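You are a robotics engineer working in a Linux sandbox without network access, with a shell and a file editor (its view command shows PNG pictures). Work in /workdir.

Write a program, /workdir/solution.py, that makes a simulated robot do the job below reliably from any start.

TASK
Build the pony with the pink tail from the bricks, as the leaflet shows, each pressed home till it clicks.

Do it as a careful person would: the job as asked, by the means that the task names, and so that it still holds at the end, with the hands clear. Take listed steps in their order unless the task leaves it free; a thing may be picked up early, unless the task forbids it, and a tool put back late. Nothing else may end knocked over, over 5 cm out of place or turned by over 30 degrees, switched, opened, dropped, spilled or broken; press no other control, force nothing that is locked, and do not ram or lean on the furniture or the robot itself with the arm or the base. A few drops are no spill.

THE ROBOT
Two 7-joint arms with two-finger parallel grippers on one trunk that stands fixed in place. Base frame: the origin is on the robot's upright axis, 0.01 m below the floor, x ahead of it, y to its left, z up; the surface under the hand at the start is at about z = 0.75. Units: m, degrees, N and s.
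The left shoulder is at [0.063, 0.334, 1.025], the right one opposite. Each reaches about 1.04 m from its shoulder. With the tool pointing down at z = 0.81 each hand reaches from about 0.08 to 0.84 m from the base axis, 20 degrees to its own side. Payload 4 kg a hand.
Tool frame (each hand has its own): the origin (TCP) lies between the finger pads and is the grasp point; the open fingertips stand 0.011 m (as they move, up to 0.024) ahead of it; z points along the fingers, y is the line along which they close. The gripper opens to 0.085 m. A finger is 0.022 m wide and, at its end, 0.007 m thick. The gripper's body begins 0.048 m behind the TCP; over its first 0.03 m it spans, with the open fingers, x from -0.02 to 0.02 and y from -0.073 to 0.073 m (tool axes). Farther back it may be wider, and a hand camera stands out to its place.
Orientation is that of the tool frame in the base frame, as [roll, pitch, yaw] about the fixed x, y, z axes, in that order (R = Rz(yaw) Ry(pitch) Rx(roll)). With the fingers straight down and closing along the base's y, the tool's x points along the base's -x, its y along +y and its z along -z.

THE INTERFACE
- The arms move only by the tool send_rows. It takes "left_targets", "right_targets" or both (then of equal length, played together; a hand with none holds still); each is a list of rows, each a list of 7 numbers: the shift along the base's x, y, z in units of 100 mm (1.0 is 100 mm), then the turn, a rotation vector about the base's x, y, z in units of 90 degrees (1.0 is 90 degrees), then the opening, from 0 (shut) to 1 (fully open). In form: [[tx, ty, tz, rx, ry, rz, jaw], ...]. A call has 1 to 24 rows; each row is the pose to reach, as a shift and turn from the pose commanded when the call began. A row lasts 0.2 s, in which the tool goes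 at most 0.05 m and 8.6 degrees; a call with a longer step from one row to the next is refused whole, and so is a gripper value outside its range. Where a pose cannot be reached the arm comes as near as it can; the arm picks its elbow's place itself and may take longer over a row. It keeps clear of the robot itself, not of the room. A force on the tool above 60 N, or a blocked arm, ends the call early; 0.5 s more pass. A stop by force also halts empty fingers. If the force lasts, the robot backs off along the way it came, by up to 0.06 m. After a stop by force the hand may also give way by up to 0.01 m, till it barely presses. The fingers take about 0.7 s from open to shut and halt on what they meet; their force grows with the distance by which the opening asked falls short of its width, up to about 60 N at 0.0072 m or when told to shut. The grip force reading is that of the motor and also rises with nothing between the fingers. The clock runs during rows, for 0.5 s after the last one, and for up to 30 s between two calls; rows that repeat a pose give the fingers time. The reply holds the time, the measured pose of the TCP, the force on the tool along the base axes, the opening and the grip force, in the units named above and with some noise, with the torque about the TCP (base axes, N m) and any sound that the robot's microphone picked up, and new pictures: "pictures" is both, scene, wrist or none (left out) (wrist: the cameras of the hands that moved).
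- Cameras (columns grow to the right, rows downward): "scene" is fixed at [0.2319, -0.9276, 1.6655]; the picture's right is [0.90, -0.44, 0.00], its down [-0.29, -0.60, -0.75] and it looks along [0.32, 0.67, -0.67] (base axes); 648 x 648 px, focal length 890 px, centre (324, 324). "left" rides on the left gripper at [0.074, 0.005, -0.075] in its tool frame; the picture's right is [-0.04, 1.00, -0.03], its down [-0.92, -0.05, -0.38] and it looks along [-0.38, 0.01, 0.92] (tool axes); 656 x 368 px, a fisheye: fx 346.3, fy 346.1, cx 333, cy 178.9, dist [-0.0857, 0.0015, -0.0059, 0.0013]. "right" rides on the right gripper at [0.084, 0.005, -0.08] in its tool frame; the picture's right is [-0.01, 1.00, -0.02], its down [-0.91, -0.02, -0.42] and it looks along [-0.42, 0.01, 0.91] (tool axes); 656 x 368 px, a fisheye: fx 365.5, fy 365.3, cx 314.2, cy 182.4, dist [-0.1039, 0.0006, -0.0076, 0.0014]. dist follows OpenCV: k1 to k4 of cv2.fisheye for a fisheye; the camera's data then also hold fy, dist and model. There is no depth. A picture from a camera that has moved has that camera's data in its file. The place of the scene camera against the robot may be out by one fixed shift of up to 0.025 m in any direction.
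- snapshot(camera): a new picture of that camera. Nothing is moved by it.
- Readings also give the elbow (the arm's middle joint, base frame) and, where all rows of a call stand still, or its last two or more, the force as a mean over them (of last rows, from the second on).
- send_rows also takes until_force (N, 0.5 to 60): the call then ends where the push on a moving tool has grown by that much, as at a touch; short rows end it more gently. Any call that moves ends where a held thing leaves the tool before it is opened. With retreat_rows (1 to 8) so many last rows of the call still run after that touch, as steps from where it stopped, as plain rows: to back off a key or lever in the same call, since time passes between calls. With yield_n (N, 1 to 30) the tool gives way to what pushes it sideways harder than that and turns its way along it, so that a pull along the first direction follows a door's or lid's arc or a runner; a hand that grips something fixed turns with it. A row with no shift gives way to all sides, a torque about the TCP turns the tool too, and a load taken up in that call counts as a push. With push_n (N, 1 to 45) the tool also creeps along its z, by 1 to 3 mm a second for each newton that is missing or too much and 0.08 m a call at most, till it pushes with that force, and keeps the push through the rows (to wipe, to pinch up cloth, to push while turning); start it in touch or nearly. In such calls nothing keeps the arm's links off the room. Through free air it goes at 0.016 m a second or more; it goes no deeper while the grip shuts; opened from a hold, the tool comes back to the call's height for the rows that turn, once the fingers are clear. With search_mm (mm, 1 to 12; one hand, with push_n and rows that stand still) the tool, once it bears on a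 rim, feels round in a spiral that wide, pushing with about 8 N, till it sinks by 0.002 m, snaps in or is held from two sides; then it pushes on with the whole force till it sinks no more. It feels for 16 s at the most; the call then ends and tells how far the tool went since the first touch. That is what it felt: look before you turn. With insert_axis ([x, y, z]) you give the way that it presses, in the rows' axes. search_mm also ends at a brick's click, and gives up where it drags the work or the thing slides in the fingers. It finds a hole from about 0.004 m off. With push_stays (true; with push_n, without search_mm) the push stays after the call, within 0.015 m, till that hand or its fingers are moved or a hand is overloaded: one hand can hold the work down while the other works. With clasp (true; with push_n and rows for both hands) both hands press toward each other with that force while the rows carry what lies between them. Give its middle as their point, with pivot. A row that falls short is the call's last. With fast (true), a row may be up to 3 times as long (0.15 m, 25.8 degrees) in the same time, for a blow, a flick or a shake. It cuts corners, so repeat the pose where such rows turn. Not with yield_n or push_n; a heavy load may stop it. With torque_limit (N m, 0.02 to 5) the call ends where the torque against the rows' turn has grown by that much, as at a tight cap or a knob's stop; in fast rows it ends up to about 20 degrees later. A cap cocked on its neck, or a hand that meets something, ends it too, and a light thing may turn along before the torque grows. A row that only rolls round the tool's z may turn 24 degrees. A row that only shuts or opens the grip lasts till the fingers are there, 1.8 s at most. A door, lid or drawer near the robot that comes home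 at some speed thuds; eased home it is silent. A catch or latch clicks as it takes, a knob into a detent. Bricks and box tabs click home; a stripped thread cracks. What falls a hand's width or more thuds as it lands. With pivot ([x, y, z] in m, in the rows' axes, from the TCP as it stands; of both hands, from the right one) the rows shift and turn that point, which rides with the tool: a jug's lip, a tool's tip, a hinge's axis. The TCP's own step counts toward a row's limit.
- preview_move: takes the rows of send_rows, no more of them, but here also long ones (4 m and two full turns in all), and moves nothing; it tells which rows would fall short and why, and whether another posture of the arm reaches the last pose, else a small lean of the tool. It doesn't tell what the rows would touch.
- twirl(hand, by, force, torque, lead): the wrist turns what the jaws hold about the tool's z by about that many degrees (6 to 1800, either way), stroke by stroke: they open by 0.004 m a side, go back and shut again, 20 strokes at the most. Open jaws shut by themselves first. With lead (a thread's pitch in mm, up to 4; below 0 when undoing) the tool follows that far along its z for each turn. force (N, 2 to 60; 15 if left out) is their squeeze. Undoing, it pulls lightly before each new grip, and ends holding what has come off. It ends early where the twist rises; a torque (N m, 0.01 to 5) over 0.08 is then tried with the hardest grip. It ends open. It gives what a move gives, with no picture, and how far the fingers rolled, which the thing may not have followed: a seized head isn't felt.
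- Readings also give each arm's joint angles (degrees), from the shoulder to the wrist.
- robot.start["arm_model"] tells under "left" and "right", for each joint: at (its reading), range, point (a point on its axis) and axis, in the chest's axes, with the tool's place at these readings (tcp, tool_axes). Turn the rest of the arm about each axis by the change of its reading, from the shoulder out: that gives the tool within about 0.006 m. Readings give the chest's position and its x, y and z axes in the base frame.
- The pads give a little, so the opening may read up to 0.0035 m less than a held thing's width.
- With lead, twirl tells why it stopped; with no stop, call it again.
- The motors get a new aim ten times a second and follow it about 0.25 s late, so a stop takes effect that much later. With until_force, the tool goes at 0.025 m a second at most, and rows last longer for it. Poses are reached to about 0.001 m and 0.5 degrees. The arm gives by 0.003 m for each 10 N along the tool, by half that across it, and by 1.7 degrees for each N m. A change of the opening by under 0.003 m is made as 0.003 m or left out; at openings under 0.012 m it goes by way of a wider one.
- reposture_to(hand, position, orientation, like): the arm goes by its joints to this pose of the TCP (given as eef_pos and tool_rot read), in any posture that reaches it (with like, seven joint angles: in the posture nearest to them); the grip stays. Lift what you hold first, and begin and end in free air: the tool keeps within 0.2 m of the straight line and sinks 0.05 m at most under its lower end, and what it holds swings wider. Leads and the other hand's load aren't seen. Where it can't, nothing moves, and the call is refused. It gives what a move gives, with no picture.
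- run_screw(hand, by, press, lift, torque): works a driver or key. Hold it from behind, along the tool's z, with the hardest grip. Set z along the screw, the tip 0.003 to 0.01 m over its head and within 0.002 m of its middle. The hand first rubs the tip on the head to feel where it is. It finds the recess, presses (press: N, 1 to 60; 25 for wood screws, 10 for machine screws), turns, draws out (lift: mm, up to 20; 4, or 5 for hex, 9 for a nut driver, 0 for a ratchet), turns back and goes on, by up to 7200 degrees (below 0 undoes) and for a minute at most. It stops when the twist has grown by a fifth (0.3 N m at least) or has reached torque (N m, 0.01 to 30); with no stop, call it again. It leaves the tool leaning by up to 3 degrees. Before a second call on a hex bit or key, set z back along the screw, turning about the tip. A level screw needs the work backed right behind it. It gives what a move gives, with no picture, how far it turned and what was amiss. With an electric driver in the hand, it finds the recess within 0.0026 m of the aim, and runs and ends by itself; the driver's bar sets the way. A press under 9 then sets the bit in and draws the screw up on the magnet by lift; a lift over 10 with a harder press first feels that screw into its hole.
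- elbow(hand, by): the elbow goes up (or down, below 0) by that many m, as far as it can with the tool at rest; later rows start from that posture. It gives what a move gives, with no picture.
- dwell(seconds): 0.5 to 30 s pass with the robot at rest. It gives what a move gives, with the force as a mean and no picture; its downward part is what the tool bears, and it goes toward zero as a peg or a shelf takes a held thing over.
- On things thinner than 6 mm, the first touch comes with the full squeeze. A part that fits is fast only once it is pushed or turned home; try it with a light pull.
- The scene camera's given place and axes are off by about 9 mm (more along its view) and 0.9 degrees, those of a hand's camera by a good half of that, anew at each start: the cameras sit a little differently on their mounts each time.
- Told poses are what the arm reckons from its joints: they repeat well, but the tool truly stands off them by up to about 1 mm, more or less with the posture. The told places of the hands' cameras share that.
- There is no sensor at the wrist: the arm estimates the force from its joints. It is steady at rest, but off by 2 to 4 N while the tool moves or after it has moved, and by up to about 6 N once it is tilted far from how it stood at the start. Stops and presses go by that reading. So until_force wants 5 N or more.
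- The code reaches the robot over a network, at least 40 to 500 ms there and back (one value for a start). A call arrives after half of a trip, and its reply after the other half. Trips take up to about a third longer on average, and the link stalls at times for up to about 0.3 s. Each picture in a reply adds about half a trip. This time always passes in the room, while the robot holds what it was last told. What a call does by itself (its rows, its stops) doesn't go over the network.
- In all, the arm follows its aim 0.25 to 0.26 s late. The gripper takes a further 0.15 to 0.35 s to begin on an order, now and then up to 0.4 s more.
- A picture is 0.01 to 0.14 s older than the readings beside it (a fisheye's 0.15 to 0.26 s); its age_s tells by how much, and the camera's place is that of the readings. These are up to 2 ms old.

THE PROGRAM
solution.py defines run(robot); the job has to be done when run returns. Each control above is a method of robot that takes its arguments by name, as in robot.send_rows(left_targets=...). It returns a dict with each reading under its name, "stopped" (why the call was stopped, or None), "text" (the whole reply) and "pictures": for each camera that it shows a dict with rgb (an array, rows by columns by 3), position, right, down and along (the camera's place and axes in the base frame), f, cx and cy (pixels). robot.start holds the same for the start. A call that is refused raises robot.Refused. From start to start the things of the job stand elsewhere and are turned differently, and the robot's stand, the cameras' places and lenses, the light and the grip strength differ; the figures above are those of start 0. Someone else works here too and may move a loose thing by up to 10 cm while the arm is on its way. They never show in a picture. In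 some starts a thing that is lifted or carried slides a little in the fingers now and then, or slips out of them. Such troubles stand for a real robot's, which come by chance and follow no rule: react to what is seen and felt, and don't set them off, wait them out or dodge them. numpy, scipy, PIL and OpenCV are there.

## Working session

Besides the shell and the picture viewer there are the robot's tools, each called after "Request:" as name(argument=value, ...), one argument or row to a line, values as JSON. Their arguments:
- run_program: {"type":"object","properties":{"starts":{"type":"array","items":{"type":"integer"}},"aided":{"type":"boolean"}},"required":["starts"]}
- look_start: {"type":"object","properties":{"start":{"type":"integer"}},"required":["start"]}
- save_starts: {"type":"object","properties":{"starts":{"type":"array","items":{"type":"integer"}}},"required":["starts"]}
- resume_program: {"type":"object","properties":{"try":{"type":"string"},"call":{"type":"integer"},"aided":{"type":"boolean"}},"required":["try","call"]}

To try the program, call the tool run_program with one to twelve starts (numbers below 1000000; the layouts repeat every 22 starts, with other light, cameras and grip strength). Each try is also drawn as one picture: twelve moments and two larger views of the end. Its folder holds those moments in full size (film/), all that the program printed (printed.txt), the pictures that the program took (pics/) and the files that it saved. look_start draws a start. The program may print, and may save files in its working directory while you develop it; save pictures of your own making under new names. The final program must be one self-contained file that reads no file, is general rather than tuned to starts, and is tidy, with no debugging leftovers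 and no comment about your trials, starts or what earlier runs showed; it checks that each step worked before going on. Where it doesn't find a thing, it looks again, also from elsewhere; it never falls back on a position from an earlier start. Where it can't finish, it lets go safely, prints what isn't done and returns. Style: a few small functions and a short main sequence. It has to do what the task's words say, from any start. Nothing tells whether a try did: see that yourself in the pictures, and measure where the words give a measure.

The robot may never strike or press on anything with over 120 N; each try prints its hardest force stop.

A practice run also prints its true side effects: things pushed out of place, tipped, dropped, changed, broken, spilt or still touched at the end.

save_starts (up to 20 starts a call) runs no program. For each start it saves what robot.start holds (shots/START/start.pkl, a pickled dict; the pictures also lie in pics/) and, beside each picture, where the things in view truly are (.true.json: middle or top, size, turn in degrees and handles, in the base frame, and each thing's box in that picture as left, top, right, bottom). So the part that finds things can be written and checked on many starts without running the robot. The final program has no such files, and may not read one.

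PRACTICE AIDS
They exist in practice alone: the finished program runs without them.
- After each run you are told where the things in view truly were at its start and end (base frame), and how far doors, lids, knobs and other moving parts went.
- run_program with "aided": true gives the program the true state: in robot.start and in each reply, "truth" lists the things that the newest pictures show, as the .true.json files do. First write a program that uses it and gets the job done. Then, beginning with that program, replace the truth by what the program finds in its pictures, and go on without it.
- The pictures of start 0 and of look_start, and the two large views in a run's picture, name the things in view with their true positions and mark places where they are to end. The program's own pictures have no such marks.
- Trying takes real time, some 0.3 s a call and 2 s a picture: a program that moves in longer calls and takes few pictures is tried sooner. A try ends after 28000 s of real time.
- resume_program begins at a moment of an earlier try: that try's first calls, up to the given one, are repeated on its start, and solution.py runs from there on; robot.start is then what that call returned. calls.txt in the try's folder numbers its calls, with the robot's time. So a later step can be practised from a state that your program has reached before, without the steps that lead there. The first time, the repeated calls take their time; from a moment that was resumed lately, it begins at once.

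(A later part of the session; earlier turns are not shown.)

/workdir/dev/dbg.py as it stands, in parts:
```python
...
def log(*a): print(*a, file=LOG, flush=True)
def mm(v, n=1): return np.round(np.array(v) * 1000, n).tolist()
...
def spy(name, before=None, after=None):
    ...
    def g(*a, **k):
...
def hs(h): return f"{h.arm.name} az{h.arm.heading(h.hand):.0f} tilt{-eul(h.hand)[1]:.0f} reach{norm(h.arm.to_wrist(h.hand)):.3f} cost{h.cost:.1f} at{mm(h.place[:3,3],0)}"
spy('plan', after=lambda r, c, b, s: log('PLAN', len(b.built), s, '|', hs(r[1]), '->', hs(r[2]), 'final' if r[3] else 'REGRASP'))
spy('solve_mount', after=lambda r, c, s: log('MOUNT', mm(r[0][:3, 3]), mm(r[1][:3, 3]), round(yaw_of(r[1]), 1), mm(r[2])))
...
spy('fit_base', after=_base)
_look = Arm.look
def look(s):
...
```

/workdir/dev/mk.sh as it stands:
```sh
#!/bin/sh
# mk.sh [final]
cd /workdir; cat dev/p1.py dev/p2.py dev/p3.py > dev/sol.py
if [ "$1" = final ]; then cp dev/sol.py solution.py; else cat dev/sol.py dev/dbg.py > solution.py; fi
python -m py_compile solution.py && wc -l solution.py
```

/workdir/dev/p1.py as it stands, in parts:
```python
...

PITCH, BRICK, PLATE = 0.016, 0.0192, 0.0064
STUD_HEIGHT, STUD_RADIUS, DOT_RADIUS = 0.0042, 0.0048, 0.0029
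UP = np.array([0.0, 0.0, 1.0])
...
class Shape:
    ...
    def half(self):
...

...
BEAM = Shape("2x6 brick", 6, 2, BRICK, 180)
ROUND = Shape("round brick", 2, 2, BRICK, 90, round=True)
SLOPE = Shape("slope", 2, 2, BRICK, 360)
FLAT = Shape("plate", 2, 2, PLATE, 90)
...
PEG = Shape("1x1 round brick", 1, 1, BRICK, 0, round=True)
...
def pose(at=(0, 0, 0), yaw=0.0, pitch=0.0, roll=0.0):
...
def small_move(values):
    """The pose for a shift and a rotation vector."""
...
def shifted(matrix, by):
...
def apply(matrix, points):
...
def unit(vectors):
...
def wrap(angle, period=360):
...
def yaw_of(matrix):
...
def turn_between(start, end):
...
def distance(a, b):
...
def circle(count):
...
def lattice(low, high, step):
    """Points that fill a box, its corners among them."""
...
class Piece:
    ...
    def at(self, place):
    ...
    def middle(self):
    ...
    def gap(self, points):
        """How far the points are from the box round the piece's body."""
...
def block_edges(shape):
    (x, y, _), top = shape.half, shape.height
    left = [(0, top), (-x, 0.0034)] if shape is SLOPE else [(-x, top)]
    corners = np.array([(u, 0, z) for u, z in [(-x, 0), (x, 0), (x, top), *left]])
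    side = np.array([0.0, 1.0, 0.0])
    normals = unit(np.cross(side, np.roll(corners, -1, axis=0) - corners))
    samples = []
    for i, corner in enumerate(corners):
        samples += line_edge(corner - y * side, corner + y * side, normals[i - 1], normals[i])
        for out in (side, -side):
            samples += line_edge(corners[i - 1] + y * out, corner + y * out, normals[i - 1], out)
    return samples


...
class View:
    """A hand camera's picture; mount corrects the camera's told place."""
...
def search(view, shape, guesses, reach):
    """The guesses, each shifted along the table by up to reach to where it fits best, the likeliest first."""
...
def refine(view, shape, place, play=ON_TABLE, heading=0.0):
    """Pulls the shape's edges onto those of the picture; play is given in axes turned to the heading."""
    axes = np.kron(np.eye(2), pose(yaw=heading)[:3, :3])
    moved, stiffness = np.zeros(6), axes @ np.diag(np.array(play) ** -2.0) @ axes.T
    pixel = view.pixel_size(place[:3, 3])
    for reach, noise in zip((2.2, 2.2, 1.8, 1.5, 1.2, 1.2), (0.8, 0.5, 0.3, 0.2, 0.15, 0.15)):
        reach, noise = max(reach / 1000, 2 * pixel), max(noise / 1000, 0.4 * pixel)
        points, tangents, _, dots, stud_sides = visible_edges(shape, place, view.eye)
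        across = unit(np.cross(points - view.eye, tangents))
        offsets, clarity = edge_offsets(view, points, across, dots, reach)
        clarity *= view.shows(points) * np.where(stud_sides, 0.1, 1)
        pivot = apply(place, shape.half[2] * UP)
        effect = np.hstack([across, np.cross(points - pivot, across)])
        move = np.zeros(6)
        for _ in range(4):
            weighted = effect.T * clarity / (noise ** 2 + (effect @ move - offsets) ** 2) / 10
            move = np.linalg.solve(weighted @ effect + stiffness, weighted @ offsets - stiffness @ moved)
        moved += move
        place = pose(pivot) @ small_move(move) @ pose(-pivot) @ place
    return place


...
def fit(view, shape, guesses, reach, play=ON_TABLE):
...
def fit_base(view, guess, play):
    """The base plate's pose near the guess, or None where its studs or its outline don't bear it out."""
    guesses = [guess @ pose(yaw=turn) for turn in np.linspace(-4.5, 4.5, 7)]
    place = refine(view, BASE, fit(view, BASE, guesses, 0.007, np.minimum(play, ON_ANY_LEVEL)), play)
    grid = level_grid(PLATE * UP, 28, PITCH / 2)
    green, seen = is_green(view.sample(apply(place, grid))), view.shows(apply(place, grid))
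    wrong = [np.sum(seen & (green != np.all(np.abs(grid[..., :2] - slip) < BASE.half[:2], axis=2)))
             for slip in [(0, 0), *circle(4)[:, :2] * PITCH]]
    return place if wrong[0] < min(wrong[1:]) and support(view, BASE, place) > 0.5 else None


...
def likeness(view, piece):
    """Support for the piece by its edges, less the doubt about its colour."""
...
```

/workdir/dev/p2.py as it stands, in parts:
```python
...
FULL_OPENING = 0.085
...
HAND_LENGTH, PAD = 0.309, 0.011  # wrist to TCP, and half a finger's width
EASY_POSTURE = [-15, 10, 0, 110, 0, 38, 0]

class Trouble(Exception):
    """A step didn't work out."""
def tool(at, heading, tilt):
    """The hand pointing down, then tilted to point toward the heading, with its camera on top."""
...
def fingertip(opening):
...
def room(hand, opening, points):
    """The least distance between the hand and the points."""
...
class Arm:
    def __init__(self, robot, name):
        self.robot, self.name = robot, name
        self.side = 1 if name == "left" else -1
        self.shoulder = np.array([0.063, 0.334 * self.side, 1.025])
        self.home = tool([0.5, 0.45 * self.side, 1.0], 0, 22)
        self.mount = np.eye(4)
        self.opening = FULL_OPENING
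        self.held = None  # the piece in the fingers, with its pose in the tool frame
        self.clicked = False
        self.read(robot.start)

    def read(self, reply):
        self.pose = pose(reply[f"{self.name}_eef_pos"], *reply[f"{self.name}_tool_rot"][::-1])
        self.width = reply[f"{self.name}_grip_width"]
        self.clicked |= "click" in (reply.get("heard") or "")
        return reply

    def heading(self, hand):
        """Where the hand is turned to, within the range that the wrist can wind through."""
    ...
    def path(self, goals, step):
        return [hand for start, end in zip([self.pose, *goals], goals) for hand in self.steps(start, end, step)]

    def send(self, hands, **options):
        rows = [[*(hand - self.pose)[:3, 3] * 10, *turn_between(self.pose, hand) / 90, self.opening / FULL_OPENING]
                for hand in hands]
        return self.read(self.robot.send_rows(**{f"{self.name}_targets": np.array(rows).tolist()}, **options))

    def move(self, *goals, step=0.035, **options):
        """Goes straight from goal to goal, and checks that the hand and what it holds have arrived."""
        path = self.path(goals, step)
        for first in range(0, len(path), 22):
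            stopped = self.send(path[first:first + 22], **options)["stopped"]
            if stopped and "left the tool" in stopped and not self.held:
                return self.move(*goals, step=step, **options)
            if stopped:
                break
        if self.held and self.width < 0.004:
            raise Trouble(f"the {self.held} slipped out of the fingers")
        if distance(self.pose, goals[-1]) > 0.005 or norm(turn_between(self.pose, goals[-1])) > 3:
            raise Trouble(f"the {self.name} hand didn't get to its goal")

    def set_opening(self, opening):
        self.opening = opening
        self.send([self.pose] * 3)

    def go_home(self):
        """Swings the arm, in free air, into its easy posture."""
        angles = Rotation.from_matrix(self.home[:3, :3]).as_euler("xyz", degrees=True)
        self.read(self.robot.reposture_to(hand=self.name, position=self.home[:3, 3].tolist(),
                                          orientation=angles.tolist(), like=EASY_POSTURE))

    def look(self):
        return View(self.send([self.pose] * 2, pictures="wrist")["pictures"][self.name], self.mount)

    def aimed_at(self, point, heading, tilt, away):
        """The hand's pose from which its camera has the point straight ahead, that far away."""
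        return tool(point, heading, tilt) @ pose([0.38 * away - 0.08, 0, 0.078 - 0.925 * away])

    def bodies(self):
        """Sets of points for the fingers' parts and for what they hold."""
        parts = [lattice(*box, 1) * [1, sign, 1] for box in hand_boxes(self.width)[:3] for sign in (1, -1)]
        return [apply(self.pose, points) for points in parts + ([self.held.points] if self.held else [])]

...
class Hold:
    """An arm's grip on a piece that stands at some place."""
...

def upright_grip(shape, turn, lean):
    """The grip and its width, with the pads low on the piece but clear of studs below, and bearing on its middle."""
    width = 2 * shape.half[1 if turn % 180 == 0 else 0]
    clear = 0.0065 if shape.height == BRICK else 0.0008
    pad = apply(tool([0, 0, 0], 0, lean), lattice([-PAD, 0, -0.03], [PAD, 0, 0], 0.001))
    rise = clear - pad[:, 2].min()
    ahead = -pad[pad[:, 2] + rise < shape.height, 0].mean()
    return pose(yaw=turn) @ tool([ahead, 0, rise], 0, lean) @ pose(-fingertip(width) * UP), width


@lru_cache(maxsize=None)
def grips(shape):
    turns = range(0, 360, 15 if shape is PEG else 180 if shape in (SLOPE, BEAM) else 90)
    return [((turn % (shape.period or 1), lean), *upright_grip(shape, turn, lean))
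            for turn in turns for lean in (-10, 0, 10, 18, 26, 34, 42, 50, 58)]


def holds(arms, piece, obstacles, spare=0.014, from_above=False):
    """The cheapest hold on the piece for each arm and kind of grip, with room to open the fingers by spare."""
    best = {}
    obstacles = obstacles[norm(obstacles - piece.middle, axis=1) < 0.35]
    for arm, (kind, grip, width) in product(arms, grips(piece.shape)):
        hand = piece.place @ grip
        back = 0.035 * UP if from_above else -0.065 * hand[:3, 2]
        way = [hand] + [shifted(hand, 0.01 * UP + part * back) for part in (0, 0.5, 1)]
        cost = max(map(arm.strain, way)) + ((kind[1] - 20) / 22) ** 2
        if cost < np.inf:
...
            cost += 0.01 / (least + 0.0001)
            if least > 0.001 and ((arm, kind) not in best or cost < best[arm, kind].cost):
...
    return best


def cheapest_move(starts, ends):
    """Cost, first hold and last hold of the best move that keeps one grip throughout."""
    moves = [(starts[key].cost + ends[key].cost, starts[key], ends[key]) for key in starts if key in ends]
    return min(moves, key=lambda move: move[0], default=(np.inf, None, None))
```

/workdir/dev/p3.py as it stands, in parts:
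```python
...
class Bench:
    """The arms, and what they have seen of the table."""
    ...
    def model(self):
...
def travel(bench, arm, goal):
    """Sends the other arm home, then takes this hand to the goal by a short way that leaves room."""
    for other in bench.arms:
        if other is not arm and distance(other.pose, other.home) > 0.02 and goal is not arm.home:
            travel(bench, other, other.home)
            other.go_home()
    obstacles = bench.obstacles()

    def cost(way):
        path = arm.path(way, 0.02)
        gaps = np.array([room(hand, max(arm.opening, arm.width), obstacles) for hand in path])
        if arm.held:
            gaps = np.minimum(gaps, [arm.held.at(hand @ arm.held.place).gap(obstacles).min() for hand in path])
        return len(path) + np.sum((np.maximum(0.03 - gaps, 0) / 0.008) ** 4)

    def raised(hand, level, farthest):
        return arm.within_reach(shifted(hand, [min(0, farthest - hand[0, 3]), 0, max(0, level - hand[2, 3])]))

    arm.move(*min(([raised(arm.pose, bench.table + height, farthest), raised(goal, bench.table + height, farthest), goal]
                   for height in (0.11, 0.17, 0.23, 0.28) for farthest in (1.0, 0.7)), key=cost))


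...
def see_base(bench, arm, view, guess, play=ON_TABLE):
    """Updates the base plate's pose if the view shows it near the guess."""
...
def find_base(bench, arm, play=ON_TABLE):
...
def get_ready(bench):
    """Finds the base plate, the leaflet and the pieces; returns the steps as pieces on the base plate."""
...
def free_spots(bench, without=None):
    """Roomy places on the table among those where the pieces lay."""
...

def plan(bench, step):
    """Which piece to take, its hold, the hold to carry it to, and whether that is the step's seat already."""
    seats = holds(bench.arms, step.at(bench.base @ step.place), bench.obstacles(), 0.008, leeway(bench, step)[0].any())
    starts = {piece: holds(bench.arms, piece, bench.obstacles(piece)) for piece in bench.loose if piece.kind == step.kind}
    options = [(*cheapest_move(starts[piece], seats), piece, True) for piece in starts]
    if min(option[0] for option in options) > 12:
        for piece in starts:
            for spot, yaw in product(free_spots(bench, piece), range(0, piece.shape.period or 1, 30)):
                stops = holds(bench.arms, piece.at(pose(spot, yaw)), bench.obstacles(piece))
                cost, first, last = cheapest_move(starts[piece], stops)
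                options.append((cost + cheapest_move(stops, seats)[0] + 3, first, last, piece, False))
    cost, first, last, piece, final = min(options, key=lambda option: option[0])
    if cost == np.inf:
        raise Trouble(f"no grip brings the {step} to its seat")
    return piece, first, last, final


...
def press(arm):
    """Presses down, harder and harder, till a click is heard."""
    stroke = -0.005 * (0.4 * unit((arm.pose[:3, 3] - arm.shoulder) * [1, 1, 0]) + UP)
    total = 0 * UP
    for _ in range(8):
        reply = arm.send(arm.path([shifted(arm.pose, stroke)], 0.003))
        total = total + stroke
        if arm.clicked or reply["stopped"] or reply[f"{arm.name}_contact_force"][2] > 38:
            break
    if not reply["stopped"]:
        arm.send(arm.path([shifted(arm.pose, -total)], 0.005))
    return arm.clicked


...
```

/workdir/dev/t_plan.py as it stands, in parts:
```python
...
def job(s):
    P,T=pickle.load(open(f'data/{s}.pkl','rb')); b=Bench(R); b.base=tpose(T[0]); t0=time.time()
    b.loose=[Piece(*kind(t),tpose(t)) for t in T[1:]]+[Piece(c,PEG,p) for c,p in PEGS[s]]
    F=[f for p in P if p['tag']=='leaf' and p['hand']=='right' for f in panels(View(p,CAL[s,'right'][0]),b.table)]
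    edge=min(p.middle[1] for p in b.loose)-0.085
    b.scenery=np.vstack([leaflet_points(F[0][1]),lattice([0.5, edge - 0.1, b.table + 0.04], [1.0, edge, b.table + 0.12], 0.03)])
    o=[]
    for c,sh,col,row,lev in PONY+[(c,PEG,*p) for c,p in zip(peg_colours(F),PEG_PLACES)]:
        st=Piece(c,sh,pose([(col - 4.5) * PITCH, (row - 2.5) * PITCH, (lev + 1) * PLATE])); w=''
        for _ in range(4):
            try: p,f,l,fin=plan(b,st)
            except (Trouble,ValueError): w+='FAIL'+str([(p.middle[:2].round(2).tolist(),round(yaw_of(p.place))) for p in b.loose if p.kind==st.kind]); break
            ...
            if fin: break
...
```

```bash
cd /workdir
python - <<'E'
s=open('dev/p1.py').read()
s=s.replace("wrong[0] < min(wrong[1:]) and","wrong[0] < min(wrong[1:]) + 5 and")
open('dev/p1.py','w').write(s)

s=open('dev/p2.py').read()
s=s.replace('''        self.clicked = False
        self.read(robot.start)
''','''        self.clicks = 0  # less the pops of pieces that came off again
        self.read(robot.start)
        self.aim = self.pose
''')
s=s.replace('''        self.clicked |= "click" in (reply.get("heard") or "")
''','''        self.load = reply[f"{self.name}_contact_force"][2]
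        heard = reply.get("heard") or ""
        self.clicks += heard.count("click") - heard.count("pop")
''')
s=s.replace("zip([self.pose, *goals], goals)","zip([self.aim, *goals], goals)")
a=s.index('    def send(self'); b=s.index('    def aimed_at')
s=s[:a]+'''    def send(self, hands, **options):
        rows = [[*(hand - self.aim)[:3, 3] * 10, *turn_between(self.aim, hand) / 90, self.opening / FULL_OPENING]
                for hand in hands]
        reply = self.read(self.robot.send_rows(**{f"{self.name}_targets": np.array(rows).tolist()}, **options))
        self.aim = self.pose if reply["stopped"] else hands[-1]
        return reply

    def move(self, *goals, step=0.035, **options):
        """Goes straight from goal to goal, and checks that the hand and what it holds have arrived."""
        path = self.path(goals, step)
        for first in range(0, len(path), 22):
            stopped = self.send(path[first:first + 22], **options)["stopped"]
            if stopped and "left the tool" in stopped and not self.held:
                return self.move(*goals, step=step, **options)
            if stopped:
                break
        if self.held and self.width < 0.004:
            raise Trouble(f"the {self.held} slipped out of the fingers")
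        if distance(self.pose, goals[-1]) > 0.005 or norm(turn_between(self.pose, goals[-1])) > 3:
            raise Trouble(f"the {self.name} hand didn't get to its goal")

    def set_opening(self, opening):
        self.opening = opening
        self.send([self.aim] * 3)

    def press(self, force):
        """Bears down harder and harder, till a click or that force, then eases off; returns the lowest TCP height.

        The arm gives mostly at its shoulder, so the aim swings about the shoulder to keep the hand level.
        """
        start, lowest, clicks = self.aim, self.pose[2, 3], self.clicks
        out = (start[:3, 3] - self.shoulder) * [1, 1, 0]
        swing = pose(self.shoulder) @ small_move([0, 0, 0, *np.cross(UP, out) * 0.004 / (out @ out)]) @ pose(-self.shoulder)
        for _ in range(12):
            level = small_move([0, 0, 0, *np.radians(turn_between(self.pose, start)) @ self.aim[:3, :3] / 2])
            if self.send([swing @ self.aim @ level] * 2)["stopped"]:
                return min(lowest, self.pose[2, 3])
            lowest = min(lowest, self.pose[2, 3])
            if self.clicks > clicks or self.load > force or lowest < start[2, 3] - 0.004:
                break
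        self.send(self.path([shifted(start, (self.pose - start)[:3, 3])], 0.004))
        return lowest

    def go_home(self):
        """Swings the arm, in free air, into its easy posture."""
        angles = Rotation.from_matrix(self.home[:3, :3]).as_euler("xyz", degrees=True)
        self.read(self.robot.reposture_to(hand=self.name, position=self.home[:3, 3].tolist(),
                                          orientation=angles.tolist(), like=EASY_POSTURE))
        self.aim = self.home if distance(self.pose, self.home) < 0.003 else self.pose

    def look(self):
        return View(self.send([self.aim] * 2, pictures="wrist")["pictures"][self.name], self.mount)

'''+s[b:]
a=s.index('def upright_grip'); b=s.index('def cheapest_move')
s=s[:a]+'''def upright_grip(shape, turn, lean):
    """The grip and its width, with the pads low on the piece but clear of studs below, and bearing on its middle."""
    width = 2 * shape.half[1 if turn % 180 == 0 else 0]
    clear, top = (0.0065 if shape.height == BRICK else 0.0008), shape.height
    if shape is SLOPE and turn % 180:
        clear, top = -0.0008, SLOPE_LIP
    pad = apply(tool([0, 0, 0], 0, lean), lattice([-PAD, 0, -0.03], [PAD, 0, 0], 0.001))
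    rise = clear - pad[:, 2].min()
    ahead = -pad[pad[:, 2] + rise < top, 0].mean()
    return pose(yaw=turn) @ tool([ahead, 0, rise], 0, lean) @ pose(-fingertip(width) * UP), width


@lru_cache(maxsize=None)
def grips(shape, firm=False):
    """Kind, tool pose and width of the grips on a shape; grips of one kind differ only by the shape's symmetry."""
    turns = range(0, 360, 15 if shape is PEG else 180 if shape is BEAM or (shape is SLOPE and firm) else 90)
    return [((turn % (shape.period or 1), lean), *upright_grip(shape, turn, lean)) for turn in turns for lean in LEANS]


def touches(shape):
    """Like grips, for the shut fingers' lower edge on top of the piece."""
    top = np.mean(shape.studs, axis=0) * 0.75 + STUD_HEIGHT * UP if shape.studs else 0
    return [((turn, lean), tool(top + shape.height * UP, turn, lean) @ pose([PAD * np.sign(lean), 0, -fingertip(0)]), 0)
            for turn in range(0, 360, 90) for lean in LEANS]


def holds(arms, piece, choices, obstacles, spare=0.014, from_above=False):
    """The cheapest hold on the piece for each arm and kind of grip, with room to open the fingers by spare."""
    best = {}
    obstacles = obstacles[norm(obstacles - piece.middle, axis=1) < 0.35]
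    for arm, (kind, grip, width) in product(arms, choices):
        hand = piece.place @ grip
        back = 0.035 * UP if from_above else -0.065 * hand[:3, 2]
        way = [hand] + [shifted(hand, 0.01 * UP + part * back) for part in (0, 0.5, 1)]
        cost = max(map(arm.strain, way)) + ((np.degrees(np.arctan2(hand[2, 0], -hand[2, 2])) - 20) / 22) ** 2
        if cost < np.inf:
            least = min(room(spot, width + spare, obstacles) for spot in way)
            cost += 0.01 / (least + 0.0001) + 5 * (piece.shape is SLOPE and kind[0] % 180 != 0)
            if least > 0.001 and ((arm, kind) not in best or cost < best[arm, kind].cost):
                best[arm, kind] = Hold(cost, arm, piece.place, grip, width, way[-1])
    return best


'''+s[b:]
s=s.replace("EASY_POSTURE = [","LEANS = (-10, 0, 10, 18, 26, 34, 42, 50, 58)\nEASY_POSTURE = [")
open('dev/p2.py','w').write(s)
s=open('dev/p1.py').read()
s=s.replace("PITCH, BRICK, PLATE = 0.016, 0.0192, 0.0064","PITCH, BRICK, PLATE, SLOPE_LIP = 0.016, 0.0192, 0.0064, 0.0034").replace("(-x, 0.0034)","(-x, SLOPE_LIP)")
open('dev/p1.py','w').write(s)

s=open('dev/p3.py').read()
s=s.replace("raised(arm.pose, bench","raised(arm.aim, bench")
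a=s.index('def plan(')
s=s[:a]+'''def seat_holds(bench, step):
    seat = step.at(bench.base @ step.place)
    return holds(bench.arms, seat, grips(step.shape, True), bench.obstacles(), 0.008, bool(neighbours(bench, step)))


def plan(bench, step, seats):
    """Which piece to take, its hold, the hold to carry it to, and whether that is the step's seat already."""
    choices = grips(step.shape)
    starts = {piece: holds(bench.arms, piece, choices, bench.obstacles(piece))
              for piece in bench.loose if piece.kind == step.kind}
    options = [(*cheapest_move(starts[piece], seats), piece, True) for piece in starts]
    if min(option[0] for option in options) > 12:
        for piece in starts:
            for spot, yaw in product(free_spots(bench, piece), range(0, piece.shape.period or 1, 30)):
                stops = holds(bench.arms, piece.at(pose(spot, yaw)), choices, bench.obstacles(piece))
                cost, first, last = cheapest_move(starts[piece], stops)
                options.append((cost + cheapest_move(stops, seats)[0] + 3, first, last, piece, False))
    cost, first, last, piece, final = min(options, key=lambda option: option[0])
    if cost == np.inf:
        raise Trouble(f"no grip brings the {step} to its seat")
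    return piece, first, last, final


def withdraw(hold):
    arm = hold.arm
    arm.move(shifted(arm.aim, 0.01 * UP), shifted(arm.aim, (hold.hover - hold.hand)[:3, 3]), step=0.01)


def pick_up(bench, piece, hold):
    arm = hold.arm
    arm.opening = hold.width + 0.014
    travel(bench, arm, hold.hover)
    view = arm.look()
    guesses = [pose(piece.middle, turn) @ shifted(piece.place, -piece.middle) for turn in (0, -7, 7)]
    piece.place = fit(view, piece.shape, guesses, 0.008)
    bench.loose.remove(piece)
    if likeness(view, piece) < 0.5:
        raise Trouble(f"the {piece} is no longer where it was")
    hand = piece.place @ hold.grip
    arm.move(shifted(hand, 0.6 * (hold.hover - hold.hand)[:3, 3]))
    arm.move(hand, step=0.005, until_force=12)
    arm.set_opening(0)
    if abs(arm.width - hold.width) > 0.003:
        arm.set_opening(hold.width + 0.014)
        raise Trouble(f"the fingers missed the {piece}")
    arm.held = piece.at(inv(hold.grip))
    bench.vacated.append(piece.middle)
    withdraw(hold)


def see_held(arm, view):
    """Updates the held piece's pose in the fingers."""
    shape, fits = arm.held.shape, []
    for pitch in (0, -10, 10, -20, 20):
        guess = arm.pose @ pose(arm.held.middle, pitch=pitch) @ shifted(arm.held.place, -arm.held.middle)
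        play = (0.01, 0.003, 0.001, 0.003, 0.01, 0.1 if shape is ROUND else 0.01)
        piece = arm.held.at(refine(view, shape, search(view, shape, [guess], 0.008)[0], play, arm.heading(arm.pose)))
        fits.append((likeness(view, piece) - 0.05 * (pitch != 0), piece))
    score, piece = max(fits, key=lambda fit: fit[0])
    if score < 0.3:
        raise Trouble(f"the {piece} sits badly in the fingers")
    arm.held = piece.at(inv(arm.pose) @ piece.place)


def let_go(hold, spare):
    hold.arm.held = None
    hold.arm.set_opening(hold.arm.width + spare)
    withdraw(hold)


def put_down(bench, hold):
    arm = hold.arm
    travel(bench, arm, hold.hover)
    see_held(arm, arm.look())
    arm.move(hold.place @ inv(arm.held.place), step=0.005, until_force=10)
    bench.loose.append(arm.held.at(hold.place))
    let_go(hold, 0.014)


def put_finger_on(bench, piece):
    """Sets the shut fingertips on top of a piece of the model."""
    obstacles = bench.obstacles()
    options = holds(bench.arms, piece, touches(piece.shape), obstacles[piece.gap(obstacles) > 0.005], 0)
    if not options:
        raise Trouble(f"no finger gets at the {piece}")
    hold = min(options.values(), key=lambda option: option.cost)
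    hold.arm.opening = 0
    travel(bench, hold.arm, hold.hover)
    before = bench.base
    if see_base(bench, hold.arm, hold.arm.look(), before) is None:
        raise Trouble("the base plate is no longer where it was")
    hold.arm.move(bench.base @ inv(before) @ hold.hand, step=0.005, until_force=10)
    return hold


def draw_base_near(bench):
    """Draws the base plate toward the robot by its near studs, so that the head's far side turns to the right arm."""
    along = np.clip(round((yaw_of(bench.base) + 115) / 6), -4, 4) * PITCH
    hold = put_finger_on(bench, Piece("green", FLAT, bench.base @ pose([along, -2 * PITCH, 0])))
    pull = -0.03 * bench.base[:3, 1]
    hold.arm.send(hold.arm.path([shifted(hold.arm.aim, part * pull - 0.006 * UP) for part in (0, 1)], 0.003))
    withdraw(hold)
    bench.base = shifted(bench.base, pull / 2)
    find_base(bench, hold.arm)


def neighbours(bench, step):
    """The built pieces that the step's piece has to slide down along, from tail to head."""
    beside = [piece for piece in bench.built if piece.gap(step.middle) < step.shape.half[0] + 0.002
              and piece.place[2, 3] + piece.shape.height > step.place[2, 3] + 0.001]
    return sorted(beside, key=lambda piece: piece.middle[0])


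def seated_hand(bench, arm, step):
    """Looks at the held piece and the base plate; returns the hand's pose with the piece home."""
    view = arm.look()
    see_held(arm, view)
    if see_base(bench, arm, view, bench.base) is None:
        raise Trouble("the base plate is no longer where it was")
    seat, now = bench.base @ step.place, arm.pose @ arm.held.place
    turn = yaw_of(now) - yaw_of(seat)
    return seat @ pose(yaw=turn - wrap(turn, step.shape.period or 1e-6)) @ inv(arm.held.place)


def set_on_studs(bench, step, hold, nudge):
    """Lowers the piece clear of its neighbours, then onto its studs; returns the hand's pose with it home."""
    arm, beside = hold.arm, neighbours(bench, step)
    aside = 0.002 * bench.base[:3, :3] @ unit((step.middle - beside[-1].middle) * [1, 1, 0]) if beside else 0
    low = 0.017 if len(beside) > 1 else 0.0075
    hand = seated_hand(bench, arm, step)
    arm.move(shifted(hand, aside + (hold.hover - hold.hand)[:3, 3]), shifted(hand, aside + (low + 0.001) * UP),
             step=0.005, until_force=10)
    hand = shifted(seated_hand(bench, arm, step), nudge - 0.15 * aside)
    for _ in range(4):
        arm.send(arm.path([shifted(hand, (low - 0.001) * UP), hand], 0.002))
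        if arm.clicks > 0 or norm((arm.pose - hand)[:2, 3]) < 0.0009:
            break
    return hand


def press_home(bench, step, hold):
    arm = hold.arm
    travel(bench, arm, hold.hover)
    for nudge in [0 * UP, *circle(4) * 0.001]:
        arm.clicks = 0
        hand = set_on_studs(bench, step, hold, nudge)
        if arm.clicks > 0 or arm.press(32) < hand[2, 3] + 0.002 or arm.clicks > 0:
            break
        withdraw(hold)
    else:
        raise Trouble(f"the {step} doesn't go onto its studs")
    bench.built.append(step)
    let_go(hold, 0.009)
    return arm.clicks > 0


def press_with_finger(bench, step):
    hold = put_finger_on(bench, step.at(bench.base @ step.place))
    hold.arm.clicks = 0
    hold.arm.press(42)
    withdraw(hold)
    return hold.arm.clicks > 0


def add(bench, step):
    for _ in range(10):
        try:
            seats = seat_holds(bench, step)
            if all(hold.cost > 9 for hold in seats.values()):
                draw_base_near(bench)
                continue
            piece, first, last, final = plan(bench, step, seats)
            pick_up(bench, piece, first)
            if final:
                return press_home(bench, step, last) or press_with_finger(bench, step)
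            put_down(bench, last)
        except Trouble as trouble:
            print(f"Trying again: {trouble}.")
            raise


def run(robot):
    bench = Bench(robot)
    try:
        for step in get_ready(bench):
            add(bench, step)
    except Trouble as trouble:
        print(f"The pony isn't finished: {trouble}.")
        return
    for arm in bench.arms:
        travel(bench, arm, arm.home)
'''
open('dev/p3.py','w').write(s)
s=open('dev/dbg.py').read()
s=s.replace("lambda r, c, b, s: log('PLAN'","lambda r, c, b, s, *a: log('PLAN'")
s=s.replace("_look = Arm.look","""spy('seated_hand', after=lambda r, c, *a: log('  seat', *mm(r[:3, 3])))
spy('put_finger_on', after=lambda r, c, b, p: log('FINGER', p, hs(r)))
_press = Arm.press
def press(s, f):
    log('  press'); r = _press(s, f); log('  pressed'); return r
Arm.press = press
_look = Arm.look""")
open('dev/dbg.py','w').write(s)
s=open('dev/t_plan.py').read()
s=s.replace("            try: p,f,l,fin=plan(b,st)","""            seats=seat_holds(b,st)
            if all(h.cost>9 for h in seats.values()):
                w+='D'; b.base=b.base@pose([0,-0.012,0],-14); continue
            try: p,f,l,fin=plan(b,st,seats)""").replace("range(4)","range(8)")
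open('dev/t_plan.py','w').write(s)
E
cat > dev/presses.py <<'E'
import sys,re,glob
for f in sorted(glob.glob(f'/workdir/runs/{sys.argv[1]}/log.txt')):
    print(f); o=''; seat=None; pr=False
    for l in open(f):
        if l.startswith('PLAN'):
            if o: print(o)
            m=re.search(r'PLAN (.*?) \|.*-> (\w)\w+ az(\S+) tilt(\S+) reach(\S+)',l); o=' '.join(m.groups()).replace(' brick','')+(' REGRASP' if 'REGRASP' in l else ':'); seat=None
        elif l.startswith(('TROUBLE','CRASH')): o+=' '+l.strip()
        elif l.startswith('FINGER'): o+=' '+l[:22]; seat=None
        elif l.startswith('  seat'): seat=[float(x) for x in l.split()[1:]]
        elif l.startswith('  press'): pr=l.strip()=='press'; o+=' [' if pr else ']'
        elif l.startswith('   #'):
            p=eval(re.search(r' p(\[.*?\])',l)[1]); F=eval(re.search(r' F(\[.*?\])',l)[1]); h=re.search(r'HEARD ([a-z, ]*)',l)
            if seat and p[2]<seat[2]+5.3:
                o+=f" {p[2]-seat[2]:.1f}/{F[2]:.0f}" if pr else f" {l.split()[0]}({p[0]-seat[0]:.1f},{p[1]-seat[1]:.1f},{p[2]-seat[2]:.1f})"
            elif pr: o+=f" {p[2]:.1f}/{F[2]:.0f}"
            if h: o+='*'+h[1].strip().replace('click','')
            if 'STOP' in l: o+='!'+re.search(r'STOP .*?: (.{14})',l)[1]
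    print(o)
E
dev/mk.sh; OMP_NUM_THREADS=1 python dev/t_plan.py | awk '{printf "%s ",$1; for(i=3;i<=NF;i++) if ($i ~ /FAIL|\]|>|D/ || i==NF-2) printf "%s ",$i; print ""}'
```

```text
1213 solution.py
0 l18>r18/-180:2 r42/-150:8 
2 l26>r18/-180:2 r34/-180:8 
5 l18>r18/-180:2 r34/-180:8 
7 r26>r18/-180:3 r34/-180:8 FAIL[] 
8 r26>r18/-180:2 r34/-180:8 
10 r18>l18/0:1 l18>l18/0:2 r18>l26/0:2 DDr34/-180:11 
12 l34>l18/0:3 l34>l26/0:2 r18>l26/0:2 DDr34/-180:8 
13 l26>r26/-180:2 r34/-180:8 
15 l26>r18/-180:3 l18>r18/-180:1 r42/-135:5 
18 l26>r18/-180:3 Dr34/-180:8 
19 r18>l34/0:3 r18>l34/0:4 l18>l42/0:7 DDr34/-180:8 
33 r18>l18/0:1 l18>l18/0:3 r26>l26/0:2 DDr34/-180:10 
```

Request:
run_program(
  starts=[0,2,10],
  aided=true,
)

```text
start 0: the program ran to its end; ended at 835 s after 438 calls; force stops 0; side effects: pony is still touched; picture: runs/011_start0/film.png
truly, at the start (base frame, m): green base plate middle [0.673, -0.129, 0.755], turned -108.0 degrees; purple two-by-two brick middle [0.603, 0.186, 0.762], turned 122.0 degrees; purple two-by-two brick middle [0.729, 0.243, 0.762], turned 70.0 degrees; pink round brick middle [0.536, -0.188, 0.762], turned 96.0 degrees; white two-by-two brick middle [0.687, -0.253, 0.762], turned -85.0 degrees; white two-by-two brick middle [0.523, 0.147, 0.762], turned -86.0 degrees; pink round brick middle [0.71, 0.042, 0.762], turned 78.0 degrees; white two-by-six brick middle [0.661, 0.125, 0.762], turned 79.0 degrees; pink two-by-two sloped brick middle [0.607, -0.391, 0.762], turned -87.0 degrees; white two-by-two sloped brick middle [0.531, -0.288, 0.762], turned -75.0 degrees; teal two-by-two building plate middle [0.714, 0.099, 0.755], turned 55.0 degrees; white two-by-two brick middle [0.513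, -0.387, 0.762], turned 64.0 degrees; yellow two-by-two building tile middle [0.658, 0.029, 0.753], turned -78.0 degrees; white two-by-two brick middle [0.835, 0.226, 0.762], turned 91.0 degrees; white two-by-three brick middle [0.534, 0.088, 0.762], turned 175.0 degrees; pink two-by-two sloped brick middle [0.669, 0.227, 0.762], turned -98.0 degrees
truly, at the end (base frame, m): green base plate middle [0.68, -0.126, 0.755], turned -108.0 degrees; purple two-by-two brick middle [0.685, -0.111, 0.768], turned 162.0 degrees; purple two-by-two brick middle [0.666, -0.172, 0.768], turned 72.0 degrees; pink round brick middle [0.695, -0.08, 0.768], turned 162.0 degrees; white two-by-two brick middle [0.666, -0.172, 0.826], turned -108.0 degrees; white two-by-two brick middle [0.666, -0.172, 0.787], turned -108.0 degrees; pink round brick middle [0.695, -0.08, 0.787], turned 72.0 degrees; white two-by-six brick middle [0.676, -0.141, 0.806], turned 72.0 degrees; pink two-by-two sloped brick middle [0.695, -0.08, 0.806], turned 72.0 degrees; white two-by-two sloped brick middle [0.685, -0.111, 0.826], turned 72.0 degrees; teal two-by-two building plate middle [0.676, -0.141, 0.819], turned 72.0 degrees; white two-by-two brick middle [0.685, -0.111, 0.787], turned 162.0 degrees; yellow two-by-two building tile middle [0.676, -0.141, 0.823], turned -18.0 degrees; white two-by-two brick middle [0.666, -0.172, 0.845], turned 72.0 degrees; white two-by-three brick middle [0.663, -0.179, 0.864], turned 72.0 degrees; pink two-by-two sloped brick middle [0.666, -0.172, 0.883], turned 72.0 degrees
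Trying again: the red 1x1 round brick sits badly in the fingers.
The pony isn't finished: the red 1x1 round brick sits badly in the fingers.

start 2: the program ran to its end; ended at 966 s after 421 calls; force stops 0; side effects: none; picture: runs/011_start2/film.png
truly, at the start (base frame, m): green base plate middle [0.663, -0.081, 0.751], turned -89.0 degrees; purple two-by-two brick middle [0.595, -0.367, 0.757], turned 86.0 degrees; purple two-by-two brick middle [0.684, 0.196, 0.757], turned 94.0 degrees; pink round brick middle [0.749, -0.342, 0.757], turned 82.0 degrees; white two-by-two brick middle [0.529, 0.124, 0.757], turned -79.0 degrees; white two-by-two brick middle [0.542, -0.129, 0.757], turned -101.0 degrees; pink round brick middle [0.665, -0.26, 0.757], turned 84.0 degrees; white two-by-six brick middle [0.575, 0.012, 0.757], turned 65.0 degrees; pink two-by-two sloped brick middle [0.632, 0.131, 0.757], turned -91.0 degrees; white two-by-two sloped brick middle [0.7, -0.219, 0.757], turned -77.0 degrees; teal two-by-two building plate middle [0.784, 0.162, 0.751], turned 101.0 degrees; white two-by-two brick middle [0.712, 0.081, 0.757], turned 38.0 degrees; yellow two-by-two building tile middle [0.688, 0.259, 0.749], turned -78.0 degrees; white two-by-two brick middle [0.622, -0.417, 0.757], turned 88.0 degrees; white two-by-three brick middle [0.577, -0.288, 0.757], turned -101.0 degrees; pink two-by-two sloped brick middle [0.764, 0.112, 0.757], turned -86.0 degrees
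truly, at the end (base frame, m): green base plate middle [0.665, -0.082, 0.751], turned -89.0 degrees; purple two-by-two brick middle [0.665, -0.13, 0.764], turned -179.0 degrees; purple two-by-two brick middle [0.664, -0.066, 0.764], turned 1.0 degrees; pink round brick middle [0.664, -0.034, 0.764], turned 91.0 degrees; white two-by-two brick middle [0.664, -0.066, 0.783], turned 1.0 degrees; white two-by-two brick middle [0.665, -0.13, 0.783], turned -89.0 degrees; pink round brick middle [0.664, -0.034, 0.783], turned 91.0 degrees; white two-by-six brick middle [0.665, -0.098, 0.802], turned 91.0 degrees; pink two-by-two sloped brick middle [0.664, -0.034, 0.802], turned 91.0 degrees; white two-by-two sloped brick middle [0.664, -0.066, 0.821], turned 91.0 degrees; teal two-by-two building plate middle [0.665, -0.098, 0.815], turned 91.0 degrees; white two-by-two brick middle [0.665, -0.13, 0.841], turned 1.0 degrees; yellow two-by-two building tile middle [0.665, -0.098, 0.819], turned -179.0 degrees; white two-by-two brick middle [0.665, -0.13, 0.821], turned -179.0 degrees; white two-by-three brick middle [0.665, -0.138, 0.86], turned -89.0 degrees; pink two-by-two sloped brick middle [0.665, -0.13, 0.879], turned 91.0 degrees

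start 10: the program ran to its end; ended at 1006 s after 523 calls; force stops 0; side effects: pony is still touched; picture: runs/011_start10/film.png
truly, at the start (base frame, m): green base plate middle [0.687, 0.034, 0.753], turned -55.0 degrees; purple two-by-two brick middle [0.707, -0.248, 0.76], turned 113.0 degrees; purple two-by-two brick middle [0.603, 0.219, 0.76], turned 93.0 degrees; pink round brick middle [0.887, 0.333, 0.76], turned 100.0 degrees; white two-by-two brick middle [0.67, 0.395, 0.76], turned -107.0 degrees; white two-by-two brick middle [0.553, 0.348, 0.76], turned -111.0 degrees; pink round brick middle [0.602, -0.234, 0.76], turned 96.0 degrees; white two-by-six brick middle [0.755, 0.215, 0.76], turned 83.0 degrees; pink two-by-two sloped brick middle [0.77, -0.167, 0.76], turned -75.0 degrees; white two-by-two sloped brick middle [0.667, 0.17, 0.76], turned -39.0 degrees; teal two-by-two building plate middle [0.687, 0.241, 0.753], turned 137.0 degrees; white two-by-two brick middle [0.577, -0.031, 0.76], turned 111.0 degrees; yellow two-by-two building tile middle [0.745, 0.377, 0.751], turned -108.0 degrees; white two-by-two brick middle [0.63, 0.284, 0.76], turned 74.0 degrees; white two-by-three brick middle [0.67, -0.183, 0.76], turned 172.0 degrees; pink two-by-two sloped brick middle [0.588, -0.176, 0.76], turned -114.0 degrees
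truly, at the end (base frame, m): green base plate middle [0.628, -0.014, 0.753], turned -76.0 degrees; purple two-by-two brick middle [0.64, -0.06, 0.766], turned -166.0 degrees; purple two-by-two brick middle [0.624, 0.002, 0.766], turned 14.0 degrees; pink round brick middle [0.616, 0.033, 0.766], turned 14.0 degrees; white two-by-two brick middle [0.624, 0.002, 0.785], turned -166.0 degrees; white two-by-two brick middle [0.64, -0.06, 0.785], turned -166.0 degrees; pink round brick middle [0.616, 0.033, 0.785], turned 104.0 degrees; white two-by-six brick middle [0.632, -0.029, 0.805], turned 104.0 degrees; pink two-by-two sloped brick middle [0.64, -0.06, 0.881], turned 105.0 degrees; white two-by-two sloped brick middle [0.624, 0.002, 0.824], turned 104.0 degrees; teal two-by-two building plate middle [0.632, -0.029, 0.817], turned 104.0 degrees; white two-by-two brick middle [0.64, -0.06, 0.843], turned 105.0 degrees; yellow two-by-two building tile middle [0.632, -0.029, 0.822], turned -166.0 degrees; white two-by-two brick middle [0.64, -0.06, 0.824], turned 14.0 degrees; white two-by-three brick middle [0.642, -0.068, 0.862], turned 105.0 degrees; pink two-by-two sloped brick middle [0.616, 0.033, 0.805], turned 104.0 degrees
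Trying again: the blue 1x1 round brick sits badly in the fingers.
The pony isn't finished: the blue 1x1 round brick sits badly in the fingers.
```

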